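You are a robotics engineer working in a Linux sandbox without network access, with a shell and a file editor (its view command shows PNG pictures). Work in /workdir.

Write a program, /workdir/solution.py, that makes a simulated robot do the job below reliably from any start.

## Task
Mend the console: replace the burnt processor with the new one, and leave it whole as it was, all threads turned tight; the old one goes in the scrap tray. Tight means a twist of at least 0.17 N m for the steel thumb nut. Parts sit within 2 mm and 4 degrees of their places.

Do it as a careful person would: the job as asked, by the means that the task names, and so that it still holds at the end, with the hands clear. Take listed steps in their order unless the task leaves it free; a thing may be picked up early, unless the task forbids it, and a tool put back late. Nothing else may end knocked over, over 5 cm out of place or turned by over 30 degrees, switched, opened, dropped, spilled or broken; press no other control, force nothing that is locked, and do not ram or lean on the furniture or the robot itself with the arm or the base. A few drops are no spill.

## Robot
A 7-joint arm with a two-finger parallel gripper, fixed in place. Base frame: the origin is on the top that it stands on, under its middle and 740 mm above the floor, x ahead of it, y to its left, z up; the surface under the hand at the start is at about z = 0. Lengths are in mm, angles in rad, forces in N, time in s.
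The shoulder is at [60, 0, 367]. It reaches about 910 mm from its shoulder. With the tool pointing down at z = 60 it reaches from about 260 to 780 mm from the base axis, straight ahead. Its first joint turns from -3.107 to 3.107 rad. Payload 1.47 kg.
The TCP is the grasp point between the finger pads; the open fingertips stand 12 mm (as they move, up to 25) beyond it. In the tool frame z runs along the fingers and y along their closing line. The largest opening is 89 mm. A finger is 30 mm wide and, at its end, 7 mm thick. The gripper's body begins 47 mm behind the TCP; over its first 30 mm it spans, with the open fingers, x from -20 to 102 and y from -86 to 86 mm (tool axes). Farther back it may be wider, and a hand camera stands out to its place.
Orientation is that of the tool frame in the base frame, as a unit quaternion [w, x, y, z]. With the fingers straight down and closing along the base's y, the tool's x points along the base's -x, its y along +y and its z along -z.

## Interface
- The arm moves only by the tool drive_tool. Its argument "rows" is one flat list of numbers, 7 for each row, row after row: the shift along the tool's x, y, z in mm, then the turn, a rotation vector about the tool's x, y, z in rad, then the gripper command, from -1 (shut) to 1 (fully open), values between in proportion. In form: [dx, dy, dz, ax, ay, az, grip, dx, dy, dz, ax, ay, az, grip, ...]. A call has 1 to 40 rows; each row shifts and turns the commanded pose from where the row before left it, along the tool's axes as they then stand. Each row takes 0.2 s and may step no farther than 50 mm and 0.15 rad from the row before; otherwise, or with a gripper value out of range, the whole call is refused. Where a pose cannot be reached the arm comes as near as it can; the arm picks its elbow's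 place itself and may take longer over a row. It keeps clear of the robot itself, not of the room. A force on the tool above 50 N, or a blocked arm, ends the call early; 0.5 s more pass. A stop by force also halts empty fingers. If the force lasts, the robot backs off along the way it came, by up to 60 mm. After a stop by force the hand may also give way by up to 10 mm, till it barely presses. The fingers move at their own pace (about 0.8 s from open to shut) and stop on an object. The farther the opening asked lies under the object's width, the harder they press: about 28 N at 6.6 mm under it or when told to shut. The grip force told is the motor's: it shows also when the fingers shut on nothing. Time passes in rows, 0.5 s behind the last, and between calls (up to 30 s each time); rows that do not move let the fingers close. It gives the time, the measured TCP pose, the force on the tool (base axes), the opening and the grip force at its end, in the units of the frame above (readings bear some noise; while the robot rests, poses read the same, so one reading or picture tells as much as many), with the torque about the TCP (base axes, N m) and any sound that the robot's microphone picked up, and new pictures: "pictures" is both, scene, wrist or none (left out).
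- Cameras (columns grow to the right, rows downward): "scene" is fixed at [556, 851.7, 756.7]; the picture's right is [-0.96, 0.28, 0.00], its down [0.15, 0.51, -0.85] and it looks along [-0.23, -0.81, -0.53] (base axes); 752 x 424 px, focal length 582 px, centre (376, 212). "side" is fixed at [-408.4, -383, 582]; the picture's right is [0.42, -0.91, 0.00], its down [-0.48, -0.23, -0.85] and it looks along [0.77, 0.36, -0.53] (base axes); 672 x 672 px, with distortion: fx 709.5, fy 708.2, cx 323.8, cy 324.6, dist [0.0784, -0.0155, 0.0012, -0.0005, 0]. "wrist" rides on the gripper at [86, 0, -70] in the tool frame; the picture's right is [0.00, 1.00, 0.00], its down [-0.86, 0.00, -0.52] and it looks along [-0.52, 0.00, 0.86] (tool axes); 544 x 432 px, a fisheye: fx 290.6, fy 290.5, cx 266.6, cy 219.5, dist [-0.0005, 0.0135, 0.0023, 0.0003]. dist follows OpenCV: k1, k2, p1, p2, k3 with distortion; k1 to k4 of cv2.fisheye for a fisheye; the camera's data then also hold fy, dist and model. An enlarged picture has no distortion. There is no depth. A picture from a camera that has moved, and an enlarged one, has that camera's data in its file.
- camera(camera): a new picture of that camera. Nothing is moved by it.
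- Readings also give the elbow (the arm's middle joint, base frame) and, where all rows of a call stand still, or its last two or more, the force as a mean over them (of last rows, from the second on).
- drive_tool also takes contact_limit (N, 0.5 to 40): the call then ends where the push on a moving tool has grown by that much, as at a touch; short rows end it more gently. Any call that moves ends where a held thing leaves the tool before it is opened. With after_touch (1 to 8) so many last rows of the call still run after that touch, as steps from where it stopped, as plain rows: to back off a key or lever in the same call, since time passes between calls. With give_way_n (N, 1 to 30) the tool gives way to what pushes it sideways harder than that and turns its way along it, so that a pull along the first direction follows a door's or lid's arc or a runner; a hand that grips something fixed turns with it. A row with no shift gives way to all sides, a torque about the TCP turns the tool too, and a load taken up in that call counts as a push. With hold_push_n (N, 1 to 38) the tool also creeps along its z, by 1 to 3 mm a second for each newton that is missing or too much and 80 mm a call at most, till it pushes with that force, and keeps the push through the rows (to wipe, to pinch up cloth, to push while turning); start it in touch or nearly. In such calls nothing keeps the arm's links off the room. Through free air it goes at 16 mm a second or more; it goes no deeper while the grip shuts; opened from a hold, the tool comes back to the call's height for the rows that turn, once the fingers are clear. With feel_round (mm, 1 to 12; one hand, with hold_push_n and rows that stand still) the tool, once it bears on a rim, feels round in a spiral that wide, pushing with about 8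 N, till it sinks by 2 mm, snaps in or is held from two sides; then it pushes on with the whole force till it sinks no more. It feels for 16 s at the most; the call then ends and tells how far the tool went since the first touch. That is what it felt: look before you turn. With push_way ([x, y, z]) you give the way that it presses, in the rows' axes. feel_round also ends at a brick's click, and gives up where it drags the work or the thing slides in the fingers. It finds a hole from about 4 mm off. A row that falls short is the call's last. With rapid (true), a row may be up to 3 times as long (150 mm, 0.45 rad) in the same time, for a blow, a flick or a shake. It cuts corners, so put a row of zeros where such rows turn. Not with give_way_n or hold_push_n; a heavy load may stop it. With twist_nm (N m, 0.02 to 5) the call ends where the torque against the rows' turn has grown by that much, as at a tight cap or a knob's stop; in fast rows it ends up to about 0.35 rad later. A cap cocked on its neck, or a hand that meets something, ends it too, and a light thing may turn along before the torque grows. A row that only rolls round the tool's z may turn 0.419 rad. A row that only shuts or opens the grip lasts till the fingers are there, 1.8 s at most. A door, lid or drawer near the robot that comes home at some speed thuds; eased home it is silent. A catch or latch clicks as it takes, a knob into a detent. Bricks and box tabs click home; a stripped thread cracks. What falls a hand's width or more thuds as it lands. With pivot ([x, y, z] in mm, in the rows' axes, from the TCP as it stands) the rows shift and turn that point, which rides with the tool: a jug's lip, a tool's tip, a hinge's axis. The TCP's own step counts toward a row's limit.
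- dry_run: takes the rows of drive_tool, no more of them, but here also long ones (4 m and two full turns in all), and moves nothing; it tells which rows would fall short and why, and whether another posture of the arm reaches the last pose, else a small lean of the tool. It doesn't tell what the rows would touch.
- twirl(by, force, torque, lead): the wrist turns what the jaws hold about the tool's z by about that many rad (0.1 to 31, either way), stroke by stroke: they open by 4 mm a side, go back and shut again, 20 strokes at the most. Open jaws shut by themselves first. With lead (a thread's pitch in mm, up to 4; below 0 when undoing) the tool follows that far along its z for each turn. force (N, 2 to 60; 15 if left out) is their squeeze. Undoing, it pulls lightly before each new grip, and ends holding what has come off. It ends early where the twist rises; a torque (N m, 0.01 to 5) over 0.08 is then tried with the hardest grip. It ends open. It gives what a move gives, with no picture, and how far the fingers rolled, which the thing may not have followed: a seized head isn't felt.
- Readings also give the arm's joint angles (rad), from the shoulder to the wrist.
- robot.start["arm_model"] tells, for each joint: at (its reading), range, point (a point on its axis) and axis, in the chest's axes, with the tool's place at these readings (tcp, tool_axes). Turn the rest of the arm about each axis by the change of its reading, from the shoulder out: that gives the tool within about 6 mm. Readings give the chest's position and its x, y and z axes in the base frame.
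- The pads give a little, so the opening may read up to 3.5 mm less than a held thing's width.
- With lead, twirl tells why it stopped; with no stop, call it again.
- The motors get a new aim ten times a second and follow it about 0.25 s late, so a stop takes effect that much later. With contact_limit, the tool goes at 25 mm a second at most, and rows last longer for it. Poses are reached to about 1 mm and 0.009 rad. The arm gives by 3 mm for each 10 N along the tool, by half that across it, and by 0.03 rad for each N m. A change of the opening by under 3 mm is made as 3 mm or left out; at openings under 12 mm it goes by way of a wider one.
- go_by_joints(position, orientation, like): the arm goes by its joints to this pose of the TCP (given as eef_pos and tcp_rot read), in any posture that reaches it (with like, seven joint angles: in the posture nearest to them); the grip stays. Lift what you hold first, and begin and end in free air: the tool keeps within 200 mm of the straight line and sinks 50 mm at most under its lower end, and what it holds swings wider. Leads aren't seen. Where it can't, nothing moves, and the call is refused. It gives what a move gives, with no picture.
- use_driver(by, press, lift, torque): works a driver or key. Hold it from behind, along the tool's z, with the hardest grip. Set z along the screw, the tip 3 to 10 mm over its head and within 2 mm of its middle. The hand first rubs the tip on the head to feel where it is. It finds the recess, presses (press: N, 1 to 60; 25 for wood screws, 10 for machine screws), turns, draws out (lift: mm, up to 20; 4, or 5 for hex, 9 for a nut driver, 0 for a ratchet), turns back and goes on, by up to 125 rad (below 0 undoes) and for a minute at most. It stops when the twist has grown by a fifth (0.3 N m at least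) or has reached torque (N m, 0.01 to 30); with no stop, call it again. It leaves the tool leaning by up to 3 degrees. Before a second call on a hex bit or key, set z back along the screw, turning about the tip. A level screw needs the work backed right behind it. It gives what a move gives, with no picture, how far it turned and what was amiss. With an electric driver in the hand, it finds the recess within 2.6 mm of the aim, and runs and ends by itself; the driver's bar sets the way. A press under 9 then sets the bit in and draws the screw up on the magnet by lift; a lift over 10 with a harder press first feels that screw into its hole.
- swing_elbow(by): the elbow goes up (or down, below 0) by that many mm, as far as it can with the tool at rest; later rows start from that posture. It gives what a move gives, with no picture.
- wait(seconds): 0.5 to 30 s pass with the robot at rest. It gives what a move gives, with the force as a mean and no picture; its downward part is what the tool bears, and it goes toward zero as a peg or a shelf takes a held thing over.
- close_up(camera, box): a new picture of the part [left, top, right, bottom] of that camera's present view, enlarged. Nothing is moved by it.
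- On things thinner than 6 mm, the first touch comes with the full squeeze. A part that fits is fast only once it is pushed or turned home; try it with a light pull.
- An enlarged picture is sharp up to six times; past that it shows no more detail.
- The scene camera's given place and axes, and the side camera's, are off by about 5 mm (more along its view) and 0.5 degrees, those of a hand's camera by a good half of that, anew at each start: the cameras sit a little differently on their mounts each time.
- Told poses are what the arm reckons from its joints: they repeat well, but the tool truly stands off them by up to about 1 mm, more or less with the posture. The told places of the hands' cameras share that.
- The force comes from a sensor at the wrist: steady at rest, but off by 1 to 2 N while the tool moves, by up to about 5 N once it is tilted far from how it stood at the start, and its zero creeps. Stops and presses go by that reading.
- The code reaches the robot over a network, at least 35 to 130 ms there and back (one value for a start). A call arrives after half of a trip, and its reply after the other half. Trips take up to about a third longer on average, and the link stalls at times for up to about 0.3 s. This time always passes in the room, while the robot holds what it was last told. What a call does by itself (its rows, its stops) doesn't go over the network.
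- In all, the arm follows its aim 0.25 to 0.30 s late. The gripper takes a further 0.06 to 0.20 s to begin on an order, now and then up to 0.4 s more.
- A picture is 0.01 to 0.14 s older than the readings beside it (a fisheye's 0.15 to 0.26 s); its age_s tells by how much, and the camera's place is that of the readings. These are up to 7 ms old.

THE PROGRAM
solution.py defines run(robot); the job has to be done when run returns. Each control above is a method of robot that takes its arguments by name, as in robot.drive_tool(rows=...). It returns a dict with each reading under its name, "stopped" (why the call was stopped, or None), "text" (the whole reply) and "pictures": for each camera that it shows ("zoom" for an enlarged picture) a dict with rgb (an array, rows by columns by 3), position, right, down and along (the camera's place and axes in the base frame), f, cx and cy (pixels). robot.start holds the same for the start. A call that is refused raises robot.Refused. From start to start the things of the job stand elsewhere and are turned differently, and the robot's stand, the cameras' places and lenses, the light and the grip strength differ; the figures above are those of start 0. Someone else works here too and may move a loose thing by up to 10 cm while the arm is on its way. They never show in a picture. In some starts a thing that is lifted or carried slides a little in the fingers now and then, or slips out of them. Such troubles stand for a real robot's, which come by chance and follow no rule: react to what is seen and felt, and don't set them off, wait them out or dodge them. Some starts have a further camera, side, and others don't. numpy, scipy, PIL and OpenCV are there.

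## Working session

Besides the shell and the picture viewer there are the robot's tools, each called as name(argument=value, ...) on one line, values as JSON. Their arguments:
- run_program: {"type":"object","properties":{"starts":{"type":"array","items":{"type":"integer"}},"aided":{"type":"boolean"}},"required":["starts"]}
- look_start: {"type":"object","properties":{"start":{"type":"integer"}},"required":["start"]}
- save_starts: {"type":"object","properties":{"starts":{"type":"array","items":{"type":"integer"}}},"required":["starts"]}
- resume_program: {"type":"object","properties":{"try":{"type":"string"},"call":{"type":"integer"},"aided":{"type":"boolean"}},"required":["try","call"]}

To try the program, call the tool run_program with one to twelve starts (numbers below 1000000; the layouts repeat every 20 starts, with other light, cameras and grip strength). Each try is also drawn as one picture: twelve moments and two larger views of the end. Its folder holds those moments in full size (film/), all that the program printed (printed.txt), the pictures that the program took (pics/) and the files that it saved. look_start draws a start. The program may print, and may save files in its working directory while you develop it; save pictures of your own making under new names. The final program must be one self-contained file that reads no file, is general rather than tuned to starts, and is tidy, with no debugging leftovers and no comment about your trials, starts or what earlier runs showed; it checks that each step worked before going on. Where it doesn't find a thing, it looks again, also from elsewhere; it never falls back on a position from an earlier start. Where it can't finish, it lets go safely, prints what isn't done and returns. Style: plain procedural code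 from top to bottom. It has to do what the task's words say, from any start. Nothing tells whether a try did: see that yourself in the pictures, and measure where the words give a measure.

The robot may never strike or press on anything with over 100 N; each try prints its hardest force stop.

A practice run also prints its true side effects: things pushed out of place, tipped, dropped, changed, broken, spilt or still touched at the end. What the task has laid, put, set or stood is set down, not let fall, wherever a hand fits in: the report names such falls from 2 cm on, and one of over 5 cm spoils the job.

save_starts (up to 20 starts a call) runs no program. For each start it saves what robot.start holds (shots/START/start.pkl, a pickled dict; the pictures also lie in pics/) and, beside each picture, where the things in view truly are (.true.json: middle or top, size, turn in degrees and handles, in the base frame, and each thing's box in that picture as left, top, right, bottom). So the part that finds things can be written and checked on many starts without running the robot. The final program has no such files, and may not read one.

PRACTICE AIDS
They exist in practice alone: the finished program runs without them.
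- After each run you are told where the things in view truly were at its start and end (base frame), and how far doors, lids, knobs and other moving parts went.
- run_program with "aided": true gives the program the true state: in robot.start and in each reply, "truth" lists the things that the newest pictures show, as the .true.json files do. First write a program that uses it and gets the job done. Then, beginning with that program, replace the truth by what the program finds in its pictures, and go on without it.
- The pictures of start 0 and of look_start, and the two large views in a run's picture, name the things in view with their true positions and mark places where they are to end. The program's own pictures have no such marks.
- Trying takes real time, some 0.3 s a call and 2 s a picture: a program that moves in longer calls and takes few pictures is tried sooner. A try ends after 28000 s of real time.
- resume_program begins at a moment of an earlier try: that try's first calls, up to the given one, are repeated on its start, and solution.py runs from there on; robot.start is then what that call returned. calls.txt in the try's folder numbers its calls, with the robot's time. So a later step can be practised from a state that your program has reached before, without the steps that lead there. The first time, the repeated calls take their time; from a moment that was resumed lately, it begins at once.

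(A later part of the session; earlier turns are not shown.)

```bash
cd /workdir
tail -n +10 runs/009_start6/log.txt | grep -v "< sight console\|< locate\|< sight_on" | cut -c1-215 | sed 's/  */ /g' | awk 'NR<=32 || NR>=62' | head -175
```

```text
 25 54.6 .< spot_in tray = P(453.1,107.0,-0.0 y49.6 t0.0) 
 28 58.3 < survey = None 
 28 58.3 > take_off first nut
 28 58.3 .> unscrew first nut
 39 72.5 ...< line_up H(714.4,255.1,117.9 h45.1 l0.0) = None err [-0.01 -0.14 0.42] [ 2. 1. -1.]
 40 74.4 ...< lower 20.42 4 = -0.48 H(714.3,255.1,97.4 h45.0 l-0.0) F[0.0, 0.1, 0.3] 
 40 74.4 ..< reach_for first nut = P(714.4,255.1,69.9 y45.1 t0.0) 
 41 141.6 ..! twirl {'by': -31} [714.6, 255.9, 99.4] w37.7 F[0.0, -0.1, -0.1] j[ 0.5 -2.8] fingers rolled: -15.184 | strokes: 6
 50 155.6 ...< line_up H(714.4,255.2,119.8 h45.1 l0.0) = None err [-0.18 0.2 -0.33] [ 3. -3. -1.]
 51 157.4 ...< lower 19.67 4 = 0.07 H(714.7,255.5,99.9 h45.0 l0.3) F[0.0, -0.1, 0.0] 
 51 157.4 ..< reach_for first nut = P(714.4,255.2,71.8 y45.1 t0.0) 
 52 223.5 ..! twirl {'by': -31} [714.2, 256.1, 101.7] w37.7 F[-0.1, -0.2, -0.1] j[ 0.5 -2.7] fingers rolled: -15.01 | strokes: 6
 65 241.4 ...< line_up H(714.1,255.2,121.6 h45.1 l0.0) = None err [-0.34 -0.03 -0.27] [ 1. -2. 1.]
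 66 243.1 ...< lower 19.73 4 = 0.33 H(713.7,255.0,101.9 h45.2 l0.1) F[-0.2, -0.2, -0.2] 
 66 243.1 ..< reach_for first nut = P(714.1,255.2,73.6 y45.1 t0.1) 
 67 279.2 ..! twirl {'by': -31} [714.3, 255.8, 108.1] w23.9 F[0.0, -0.3, -0.2] j[ 0.5 -2.7] fingers rolled: -8.727 | strokes: 4 | stopped: it has come off its thread and is still held
 70 281.2 ...< measure_held [2 2 0.20] = True [ 0.07 -0.53 28.32] [ 1. -0. 1.] w23.9 q[0.89]
 71 283.1 ...< lower -22.00 6 = 0.00 H(714.6,255.7,130.0 h-174.7 l-0.1) F[0.1, -0.2, -0.2] [0.66 31.80 0.01]
 71 283.1 ..< lift first nut P(713.9,255.6,79.7 y-174.8 t0.6) = True 
 71 283.1 .< unscrew first nut = True 
 71 283.1 .> park first nut
 71 283.1 ..< free_place first nut [] = P(585.5,304.7,0.0 y45.1 t0.0) 
 76 290.9 ...< measure_held = True [-1.56 0.86 29.28] [ 1. -1. 1.] w23.9 q[0.24, 0.87, 0.84, 0.84, 0.19, 0.14]
 79 299.7 ....! drive_tool {'contact_limit': 3} [586.6, 307.1, 28.5] w23.9 F[0.0, -0.4, 0.1] j[ 0.1 -0.2] stopped in row 9: the force on the tool changed by as much as was asked; the commanded pose now lies on the
 79 299.7 ...< lower 16 3 = 2.20 H(586.6,307.1,28.5 h45.3 l-0.1) F[0.0, -0.4, 0.1] [137.45 -70.65 0.00]
 81 305.8 ...< lower -101.30 6 = -0.70 H(585.6,306.7,129.3 h45.3 l-0.1) F[0.1, 0.1, -0.2] 
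 81 305.8 ..< set_down P(585.5,304.7,0.0 y45.1 t0.0) = True 
 81 305.8 .< park first nut = True 
 84 308.3 ..< sight first nut P(586.1,305.3,-0.8 y45.2 t0.2) = P(585.9,305.8,-0.0 y45.2 t0.0) q[0.76, 0.78, 0.77, 0.21, 0.79, 0.78]
 84 308.3 < take_off first nut = None 
 84 308.3 > take_off second nut
 84 308.3 .> unscrew second nut
 162 578.0 ...< lower 20.05 4 = -0.35 H(674.1,215.3,80.5 h45.0 l-0.0) F[0.0, -0.3, 0.0] 
 162 578.0 ..< reach_for fan = P(674.2,215.7,55.4 y45.3 t0.0) 
 165 581.0 ...< measure_held [2 2 0.20] = True [ 0.35 0.32 25.81] [ 0. 2. -0.] w50.0 q[0.93]
 166 583.9 ...< lower -49.00 6 = -0.10 H(674.6,216.3,129.9 h45.0 l-0.0) F[0.2, 0.0, -0.4] [0.86 49.03 0.00]
 166 583.9 ..< lift fan P(674.2,215.7,55.4 y45.3 t0.0) = True 
 166 583.9 .< pick fan = True 
 166 583.9 .> park fan
 166 583.9 ..< free_place fan [] = P(502.9,247.3,0.0 y45.1 t0.0) 
 169 587.1 ..< free_place fan [P(502.9,247.3,0.0 y45.1 t0.0)] = P(528.2,361.9,0.0 y45.1 t0.0) 
 174 591.5 ...< measure_held = True [-0.11 0.65 25.81] [ 1. 1. -0.] w50.0 q[0.95]
 177 599.9 ....! drive_tool {'contact_limit': 3} [527.6, 363.2, 26.2] w50.0 F[0.3, -0.1, 0.0] j[0.2 0. ] stopped in row 9: the force on the tool changed by as much as was asked; the commanded pose now lies on the r
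 177 599.9 ...< lower 16 3 = 4.90 H(527.6,363.2,26.2 h45.0 l-0.0) F[0.3, -0.1, 0.0] [207.55 -54.66 0.00]
 179 606.0 ...< lower -104.10 6 = 0.60 H(526.7,362.6,130.6 h45.0 l-0.0) F[0.4, -0.2, 0.2] 
 179 606.0 ..< set_down P(528.2,361.9,0.0 y45.1 t0.0) = True 
 179 606.0 .< park fan = True 
 182 608.5 ..< sight fan P(528.0,362.7,0.4 y45.0 t0.1) = P(527.1,362.5,0.0 y45.0 t0.0) q[1.0, 1.0, 1.0]
 182 608.5 < take_off fan = None 
 182 608.5 > take_off heat sink
 182 608.5 .> pick heat sink
 195 624.5 ...< line_up H(674.4,215.9,80.4 h45.3 l0.0) = None err [-0.32 -0.13 0.09] [-0. 0. -4.]
 196 626.4 ...< lower 20.09 4 = -0.21 H(674.8,215.9,60.2 h45.0 l-0.0) F[0.1, 0.1, 0.0] 
 196 626.4 ..< reach_for heat sink = P(674.4,215.9,29.4 y45.3 t0.1) 
 199 629.5 ...< measure_held [2 2 0.20] = True [-0.04 0.54 31.11] [ 0. -0. -1.] w51.9 q[0.9]
 200 633.1 ...< lower -69.60 6 = 1.00 H(674.6,216.2,131.0 h45.0 l-0.0) F[0.2, -0.1, -1.5] [0.34 70.89 0.00]
 200 633.1 ..< lift heat sink P(674.4,215.9,29.4 y45.3 t0.1) = True 
 200 633.1 .< pick heat sink = True 
 200 633.1 .> park heat sink
 200 633.1 ..< free_place heat sink [] = P(554.1,31.0,0.0 y45.1 t0.0) 
 203 636.6 ..< free_place heat sink [P(554.1,31.0,0.0 y45.1 t0.0)] = P(420.1,253.5,0.0 y45.1 t0.0) 
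 206 640.8 ..< free_place heat sink [P(554.1,31.0,0.0 y45.1 t0.0) P(420.1,253.5,0.0 y45.1 t0.0)] = P(528.7,-7.2,0.0 y45.1 t0.0) 
 209 645.3 ..< free_place heat sink [P(554.1,31.0,0.0 y45.1 t0.0) P(420.1,253.5,0.0 y45.1 t0.0) P(528.7,-7.2,0.0 y45.1 t0.0)] = P(382.0,215.3,0.0 y45.1 t0.0) 
 212 649.5 ..< free_place heat sink [P(554.1,31.0,0.0 y45.1 t0.0) P(420.1,253.5,0.0 y45.1 t0.0) P(528.7,-7.2,0.0 y45.1 t0.0) P(382.0,215.3,0.0 y45.1 t0.0)] = P(388.3,285.3,0.0 y45.1 t0.0) 
 215 652.4 ..< free_place heat sink [P(554.1,31.0,0.0 y45.1 t0.0) P(420.1,253.5,0.0 y45.1 t0.0) P(528.7,-7.2,0.0 y45.1 t0.0) P(382.0,215.3,0.0 y45.1 t0.0) P(388.3,285.3,0.0 y45.1 t0.0)] = P(464.4,425.4,0.0 y45.1 t0
 220 657.0 ...< measure_held = True [-0.28 0.42 31.31] [ 0. -1. -2.] w51.9 q[0.94]
 223 665.3 ....! drive_tool {'contact_limit': 3} [463.4, 425.6, 31.5] w51.9 F[0.0, 0.0, -0.5] j[0.2 0.2] stopped in row 9: the force on the tool changed by as much as was asked; the commanded pose now lies on the r
 223 665.3 ...< lower 16 3 = 3.70 H(463.4,425.6,31.5 h45.0 l-0.0) F[0.0, 0.0, -0.5] [297.37 -28.81 0.00]
 225 671.2 ...< lower -98.60 6 = -0.30 H(463.6,425.8,129.7 h45.0 l0.1) F[0.1, 0.0, -0.3] 
 225 671.2 ..< set_down P(464.4,425.4,0.0 y45.1 t0.0) = True 
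 225 671.2 .< park heat sink = True 
 228 673.6 ..< sight heat sink P(463.5,425.1,0.2 y45.1 t0.1) = P(463.3,424.7,0.0 y45.1 t0.0) q[0.98, 0.98, 0.98]
 228 673.6 < take_off heat sink = None 
 228 673.6 > scrap burnt processor
 228 673.6 .> pick burnt processor
 243 693.2 ...< line_up H(674.5,215.7,64.2 h45.3 l0.0) = None err [-0.28 0.12 0.33] [-0. -0. 5.]
 244 695.1 ...< lower 20.33 4 = -0.57 H(674.0,216.2,43.6 h45.5 l-0.0) F[0.2, 0.0, -0.1] 
 244 695.1 ..< reach_for burnt processor = P(674.5,215.7,20.2 y45.3 t0.4) 
 247 698.0 ...< measure_held [2 2 0.20] = True [ 0.18 0.47 23.66] [ 0. -4. -2.] w44.0 q[0.82]
 248 702.5 ...< lower -86.20 6 = 0.70 H(673.8,215.5,130.7 h45.2 l0.1) F[0.1, 0.3, -0.9] [0.52 87.11 0.00]
 248 702.5 ..< lift burnt processor P(674.5,215.7,20.2 y45.3 t0.4) = True 
 248 702.5 .< pick burnt processor = True 
 248 702.5 .> put_in_tray burnt processor
 251 705.9 ...< sight tray P(453.1,107.0,-0.0 y49.6 t0.0) = P(452.8,107.1,-0.0 y49.5 t0.0) q[0.87, 0.87, 0.87]
 253 707.3 ...< measure_held = True [ 0.17 0.51 23.76] [-2. -2. -4.] w44.0 q[0.92]
 256 715.8 ....! drive_tool {'contact_limit': 3} [451.6, 107.9, 27.9] w44.0 F[0.0, 0.0, 0.2] j[ 0.1 -0.3] stopped in row 9: the force on the tool changed by as much as was asked; the commanded pose now lies on the 
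 256 715.8 ...< lower 16 3 = 3.10 H(451.6,107.9,27.9 h48.9 l-0.0) F[0.0, 0.0, 0.2] [247.39 -15.79 0.07]
 258 722.0 ...< lower -102.10 6 = 0.80 H(451.5,107.8,130.8 h48.9 l-0.0) F[0.4, -0.1, -0.3] 
 258 722.0 ..< set_down P(452.8,107.1,4.0 y49.5 t0.0) = True 
 258 722.0 .< put_in_tray burnt processor = 0 
 261 724.4 ..< sight tray P(452.8,107.1,-0.0 y49.5 t0.0) = P(452.9,107.3,-0.0 y49.5 t0.0) q[1.0, 1.0, 1.0]
 264 727.0 ..< sight burnt processor P(452.1,107.7,4.1 y49.2 t0.2) = P(452.0,107.6,4.0 y49.0 t0.0) q[0.99, 0.51, 0.77, 0.79, 0.99, 0.99]
 264 727.0 < scrap burnt processor = None 
 264 727.0 > put_on new processor
 264 727.0 .> pick new processor
 267 732.5 ....< sight new processor P(733.5,439.0,10.0 y45.0 t0.0) = P(733.9,439.0,10.0 y45.0 t0.0) q[0.41, 0.38, 0.38, 0.37, 0.99, 0.99]
 278 748.6 ...< line_up H(733.9,439.0,58.3 h45.0 l28.6) = None err [ 0.29 -0.23 0.58] [5. 8. 4.]
 279 750.5 ...< lower 20.58 4 = -0.12 H(733.9,439.5,38.2 h45.3 l28.6) F[0.1, 0.3, 0.0] 
 279 750.5 ..< reach_for new processor = P(733.9,439.0,10.0 y45.0 t0.0) 
 282 753.4 ...< measure_held [2 2 0.20] = True [-13.49 0.86 24.51] [ -6. -495. 2.] w44.0 q[0.94]
 283 758.1 ...< lower -92.00 6 = 1.00 H(734.1,438.9,131.0 h45.3 l28.3) F[0.3, 0.1, -0.6] [230.42 83.09 0.00]
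 283 758.1 ..< lift new processor P(733.9,439.0,10.0 y45.0 t0.0) = True 
 283 758.1 .< pick new processor = True 
 283 758.1 .> park new processor
 283 758.1 ..< free_place new processor [] = P(515.6,247.3,0.0 y45.1 t0.0) 
 288 763.1 ...< measure_held = True [-13.22 0.81 24.2 ] [ -8. -490. 2.] w44.0 q[0.98]
 291 771.6 ....! drive_tool {'contact_limit': 3} [514.8, 248.8, 28.4] w44.0 F[-0.1, 0.0, 0.2] j[ 0.3 -0.3] stopped in row 9: the force on the tool changed by as much as was asked; the commanded pose now lies on the
 291 771.6 ...< lower 16 3 = 2.90 H(514.8,248.8,28.4 h45.3 l28.3) F[-0.1, 0.0, 0.2] [162.84 -19.10 0.00]
 293 777.8 ...< lower -101.70 6 = 1.00 H(514.8,247.9,131.0 h45.3 l28.3) F[0.4, -0.1, -0.3] 
 293 777.8 ..< set_down P(515.6,247.3,0.0 y45.1 t0.0) = True 
 293 777.8 .< park new processor = True 
 293 777.8 .> pick new processor
 296 780.8 ....< sight new processor P(515.1,248.2,0.8 y45.1 t0.2) = P(514.8,248.3,-0.0 y45.3 t0.0) q[1.0, 0.7, 0.69, 0.65, 1.0, 1.0]
 307 797.1 ...< line_up H(514.8,248.3,44.4 h45.3 l0.0) = None err [ 0.19 -0.56 -0.3 ] [ 1. -2. -0.]
 308 798.8 ...< lower 19.70 4 = 0.80 H(514.7,248.3,25.2 h45.2 l0.1) F[0.3, -0.2, -0.3] 
 308 798.8 ..< reach_for new processor = P(514.8,248.3,-0.0 y45.3 t0.0) 
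 311 801.7 ...< measure_held [2 2 0.20] = True [ 0.35 0.57 25.02] [ 4. -4. -4.] w44.0 q[0.3, 0.44, 0.62, 0.72, 0.5, 0.41]
 312 807.1 ...< lower -104.80 6 = -0.30 H(514.9,248.2,129.7 h45.3 l0.1) F[0.3, 0.0, -0.5] [162.31 84.76 0.01]
 312 807.1 ..< lift new processor P(514.8,248.3,-0.0 y45.3 t0.0) = True 
 312 807.1 .< pick new processor = True 
 312 807.1 .> put_on_seat new processor
 317 811.4 ..< measure_held = True [ 0.33 0.9 24.67] [ 4. -3. -4.] w44.0 q[0.21, 0.51, 0.59, 0.64, 0.37, 0.33]
 322 818.4 ..< measure_held = True [ 0.27 0.53 24.51] [ 3. -4. -4.] w44.0 q[0.29, 0.5, 0.64, 0.66, 0.43, 0.35]
 330 827.7 ..< line_up H(674.2,215.8,51.6 h44.8 l0.2) = None err [-0.18 -0.15 0.24] [ 0. 3. -3.]
 331 829.5 ...! drive_tool {'contact_limit': 4} [673.9, 215.6, 45.2] w44.0 F[0.2, 0.2, 0.4] j[ 0.2 -0.3] stopped in row 6: the force on the tool changed by as much as was asked; the commanded pose now lies on the r
 331 829.5 ..< lower 10.24 4 = 3.64 H(673.9,215.6,45.2 h44.8 l0.1) F[0.2, 0.2, 0.4] [0.45 0.64 0.00]
 332 831.8 ..! drive_tool {'hold_push_n': 15} [674.4, 215.8, 45.0] w44.0 F[-9.2, -2.3, 14.3] j[ 0.2 -0.3] 
 334 837.6 ..< lower -85.10 6 = -8.70 H(673.7,215.3,121.3 h44.7 l0.1) F[0.3, 0.1, -0.2] 
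 334 837.6 .< put_on_seat new processor = True 
 341 842.8 ...< sight new processor P(674.9,215.7,20.1 y45.0 t0.0) = P(675.0,215.6,20.1 y45.0 t0.3) q[0.41, 0.75, 0.54, 0.5, 0.46, 0.55]
 341 842.8 .< sits_right new processor = True 
 341 842.8 < put_on new processor = None 
 341 842.8 > put_on heat sink
 341 842.8 .> pick heat sink
 344 847.7 ....< sight heat sink P(463.3,424.7,0.0 y45.1 t0.0) = P(463.3,424.8,0.0 y45.1 t0.0) q[0.98, 0.97, 0.98]
 350 857.4 ...< line_up H(463.3,424.8,51.4 h45.1 l0.0) = None err [-0.12 -0.05 -1.4 ] [ 4. 2. -2.]
 351 859.0 ...< lower 18.60 4 = -0.30 H(463.5,424.7,31.1 h45.0 l0.1) F[0.2, 0.0, 0.5] 
 351 859.0 ..< reach_for heat sink = P(463.3,424.8,0.0 y45.1 t0.0) 
 354 862.0 ...< measure_held [2 2 0.20] = True [-0.26 0.45 31.76] [-2. -5. -4.] w51.9 q[0.97]
 355 866.9 ...< lower -98.00 6 = -0.30 H(463.1,424.7,129.7 h45.0 l0.2) F[0.4, 0.1, -1.3] [297.00 68.93 0.00]
 355 866.9 ..< lift heat sink P(463.3,424.8,0.0 y45.1 t0.0) = True 
 355 866.9 .< pick heat sink = True 
 355 866.9 .> put_on_seat heat sink
 360 872.0 ..< measure_held = True [-0.07 0.58 31.45] [-3. -3. -2.] w51.9 q[0.94]
 365 875.9 ..< measure_held = True [-0.13 0.78 31.62] [-3. -5. -2.] w51.9 q[0.94]
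 371 882.5 ..< line_up H(674.3,216.1,117.6 h44.9 l0.3) = None err [ 0.14 0.26 -0.48] [ 6. -2. -5.]
 372 889.3 ...! drive_tool {'contact_limit': 4} [674.4, 216.3, 61.0] w51.9 F[-0.4, -0.1, 0.5] j[ 0.2 -0.3] stopped in row 30: the force on the tool changed by as much as was asked; the commanded pose now lies on th
 372 889.3 ..< lower 59.52 4 = 3.42 H(674.4,216.3,61.0 h44.8 l0.6) F[-0.4, -0.1, 0.5] [0.41 0.42 0.01]
 374 893.8 ..< lower -69.00 6 = 0.10 H(675.2,216.6,130.1 h44.7 l0.6) F[0.4, -0.2, 0.3] 
 374 893.8 .< put_on_seat heat sink = True 
 379 897.6 .< sits_right heat sink = True 
 379 897.6 < put_on heat sink = None 
 379 897.6 > put_on fan
 379 897.6 .> pick fan
 382 901.3 ....< sight fan P(527.1,362.5,0.0 y45.0 t0.0) = P(527.2,362.4,0.0 y45.0 t0.0) q[1.0, 1.0, 1.0]
 393 916.7 ...< line_up H(527.2,362.4,45.9 h45.0 l0.0) = None err [0.71 0.11 0.1 ] [0. 4. 2.]
 394 918.6 ...< lower 20.10 4 = -0.10 H(527.8,362.4,25.8 h45.1 l-0.3) F[0.2, 0.0, 0.2] 
 394 918.6 ..< reach_for fan = P(527.2,362.4,0.0 y45.0 t0.0) 
 397 921.5 ...< measure_held [2 2 0.20] = True [-0.69 0.7 25.98] [-1. 4. -0.] w50.0 q[0.98]
 398 926.6 ...< lower -103.90 6 = -1.30 H(527.7,362.3,128.7 h45.1 l-0.2) F[0.3, -0.1, -0.4] [207.07 47.74 0.00]
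 398 926.6 ..< lift fan P(527.2,362.4,0.0 y45.0 t0.0) = True 
 398 926.6 .< pick fan = True 
 398 926.6 .> put_on_seat fan
 403 931.4 ..< measure_held = True [-0.42 0.84 26. ] [ 1. 4. -1.] w50.0 q[0.98]
 408 936.0 ..< measure_held = True [-0.47 0.55 26.05] [-3. 3. -1.] w50.0 q[0.99]
 417 945.9 ..< line_up H(674.8,216.5,100.0 h45.0 l-0.2) = None err [ 0.01 -0.09 0.3 ] [ 4. 3. -6.]
 418 949.0 ...! drive_tool {'contact_limit': 4} [675.3, 216.3, 80.9] w50.0 F[0.1, 0.5, 0.5] j[ 0.2 -0.3] stopped in row 12: the force on the tool changed by as much as was asked; the commanded pose now lies on the 
 418 949.0 ..< lower 22.29 4 = 2.89 H(675.3,216.3,80.9 h44.7 l-0.2) F[0.1, 0.5, 0.5] [0.45 -0.10 0.01]
 420 952.8 ..< lower -49.20 6 = 0.30 H(674.9,217.0,130.3 h44.7 l-0.2) F[0.1, -0.1, 0.1] 
 420 952.8 .< put_on_seat fan = True 
 425 956.5 .< sits_right fan = True 
 425 956.5 < put_on fan = None 
 425 956.5 > put_on first nut
 425 956.5 .> pick first nut
 428 960.3 ....< sight first nut P(585.9,305.8,-0.0 y45.2 t0.0) = P(586.1,305.9,-0.0 y45.2 t0.0) q[0.88, 0.86, 0.88]
```

```bash
cd /workdir && ls && wc -l src/*.py && cat src/a_head.py src/b_camera.py
```

```text
ba.py
build.py
cal.pkl
dbg.py
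dev.py
dims.json
dims.py
lib0.py
mont.py
old_board.py
pics
runs
shots
solution.py
src
start0
t1.py
t1b.py
t2.py
t3.py
tab.py
vis0.py
x_short.py
   30 src/a_head.py
  126 src/b_camera.py
  184 src/c_edges.py
  111 src/d_shapes.py
  129 src/e_arm.py
  227 src/f_look.py
  277 src/g_handle.py
  135 src/h_job.py
 1219 total
"""Replaces the console's burnt processor.

Things are found by fitting their edges to the hand camera's pictures. Each is looked at again right before it is
taken, and measured in the fingers before it is set down. Lengths are in mm, angles in rad, poses 4 x 4 matrices.
"""
import cv2
import numpy as np
from scipy.spatial.transform import Rotation

SHOULDER = np.array([60.0, 0.0, 367.0])
FULL_OPENING = 88.7
STUD_X, STUD_TOP = 56.0, 83.0
TIGHTENING_TORQUE = 0.25
TRAVEL_HEIGHT, OVERVIEW_HEIGHT = 130.0, 310.0
GAP = 14.0
WEAKEST_EDGE = 2.5
LOOSE = (5, 5, 8, 0.01, 0.01, 0.05)
MAP_HALF, MAP_STEP = 360.0, 3.0

# hue and its range in degrees, least and most saturation
COLOURS = {"blue": (217, 18, 0.3, 1), "green": (145, 30, 0.2, 1), "red": (3, 14, 0.45, 1),
           "purple": (288, 30, 0.12, 0.6), "gold": (44, 20, 0.25, 1), "brown": (22, 28, 0.18, 0.8),
           "grey": (0, 180, 0, 0.25)}

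STATE = {}


class Stuck(Exception):
    """The job cannot go on."""

# ---------------------------------------------------------------- poses and cameras

def wrap(angle, period=2 * np.pi):
    return (angle + period / 2) % period - period / 2


def pose(xyz, yaw=0.0):
    """A level pose as a 4 x 4 matrix."""
    T = np.eye(4)
    T[:3, :3] = Rotation.from_rotvec([0, 0, yaw]).as_matrix()
    T[:3, 3] = xyz
    return T


def raised(T, by):
    return pose([0, 0, by]) @ T


def motion(shift=(0, 0, 0), turn=(0, 0, 0)):
    T = np.eye(4)
    T[:3, :3] = Rotation.from_rotvec(turn).as_matrix()
    T[:3, 3] = shift
    return T


def yaw_of(T):
    return np.arctan2(T[1, 0], T[0, 0])


def tilt_of(T):
    return np.arccos(np.clip(T[2, 2], -1, 1))


def distance(A, B):
    """How far apart two poses lie, seen from above."""
    return np.linalg.norm(A[:2, 3] - B[:2, 3])


def apply(T, points):
    return np.asarray(points, float) @ T[:3, :3].T + T[:3, 3]


def make_view(picture, on_hand):
    """A picture with its told camera pose, balanced so that its greyish parts are a middle grey."""
    rgb = picture["rgb"].astype(np.float32)
    few = rgb[::4, ::4].reshape(-1, 3)
    greyish = few[(few.min(1) > 0.75 * few.max(1)) & (few.max(1) > 70)]
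    if len(greyish) > 0.03 * len(few):
        rgb *= 140 / np.median(greyish, 0)
    T = np.eye(4)
    axes = np.column_stack([picture["right"], picture["down"], picture["along"]])
    T[:3, :3] = Rotation.from_matrix(axes).as_matrix()
    T[:3, 3] = picture["position"]
    return dict(picture, rgb=rgb, told=T, on_hand=on_hand, hand=[])


def camera_pose(view):
    return view["told"] @ STATE["mount_error"] if view["on_hand"] else view["told"]


def project(view, points):
    """Pixels of points of the base frame; points behind the camera land far outside."""
    local = apply(np.linalg.inv(camera_pose(view)), points)
    depth = np.maximum(local[..., 2], 1e-3)
    x, y = local[..., 0] / depth, local[..., 1] / depth
    r2 = x * x + y * y
    k = view.get("dist")
    if view.get("model") == "fisheye":
        r = np.sqrt(r2) + 1e-9
        t = np.arctan(r)
        scale = t * (1 + k[0] * t ** 2 + k[1] * t ** 4 + k[2] * t ** 6 + k[3] * t ** 8) / r
        x, y = x * scale, y * scale
    elif k is not None:
        r2 = np.minimum(r2, 1.5)
        scale = 1 + k[0] * r2 + k[1] * r2 ** 2 + k[4] * r2 ** 3
        x, y = (x * scale + 2 * k[2] * x * y + k[3] * (r2 + 2 * x * x),
                y * scale + k[2] * (r2 + 2 * y * y) + 2 * k[3] * x * y)
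    pixels = np.stack([view["f"] * x + view["cx"], view.get("fy", view["f"]) * y + view["cy"]], -1)
    pixels[local[..., 2] < 1] = -1e4
    return np.clip(pixels, -1e4, 1e4)


def grid_points(frame, half, step, z):
    """Points of a level grid round a frame's origin: columns along its x, rows along its y."""
    x, y = np.meshgrid(np.arange(-half[0], half[0] + step / 2, step), np.arange(-half[1], half[1] + step / 2, step))
    points = apply(frame, np.stack([x, y, 0 * x], -1))
    points[..., 2] = z
    return points


def sample(image, pixels):
    pixels = pixels.astype(np.float32)
    return cv2.remap(image, pixels[..., 0], pixels[..., 1], cv2.INTER_LINEAR, borderMode=cv2.BORDER_REPLICATE)


def inside(view, pixels):
    height, width = view["rgb"].shape[:2]
    return (pixels[..., 0] > 2) & (pixels[..., 0] < width - 3) & (pixels[..., 1] > 2) & (pixels[..., 1] < height - 3)


def behind(view, points, bodies):
    """Which points the camera sees only through a box of the bodies, each a pair of boxes and their pose."""
    covered = np.zeros(len(points), bool)
    for boxes, T in bodies:
        back = np.linalg.inv(T)
        start = apply(back, points)[:, None]
        ray = apply(back, camera_pose(view)[:3, 3]) - start + 1e-9
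        ray /= np.linalg.norm(ray, axis=2, keepdims=True)
        a, b = (boxes[:, 0::2] - start) / ray, (boxes[:, 1::2] - start) / ray
        covered |= (np.maximum(a, b).min(2) > np.maximum(np.minimum(a, b).max(2), 0) + 0.6).any(1)
    return covered


def top_view(view, frame, half, step, z):
    """The picture as seen from straight above on the level z, and where the hand leaves it clear."""
    points = grid_points(frame, half, step, z)
    pixels = project(view, points)
    few = cv2.resize(points, (100, 100))
    hidden = behind(view, few.reshape(-1, 3), view["hand"]).reshape(100, 100).astype(np.float32)
    return sample(view["rgb"], pixels), inside(view, pixels) & (cv2.resize(hidden, points.shape[1::-1]) < 0.1)


def has_colour(rgb, colour):
    hue, spread, least, most = COLOURS[colour]
    hsv = cv2.cvtColor(cv2.GaussianBlur(rgb, (0, 0), 0.8) / 255, cv2.COLOR_RGB2HSV)
    return (np.abs(wrap(hsv[..., 0] - hue, 360)) <= spread) & (hsv[..., 1] >= least) & (hsv[..., 1] <= most)
```

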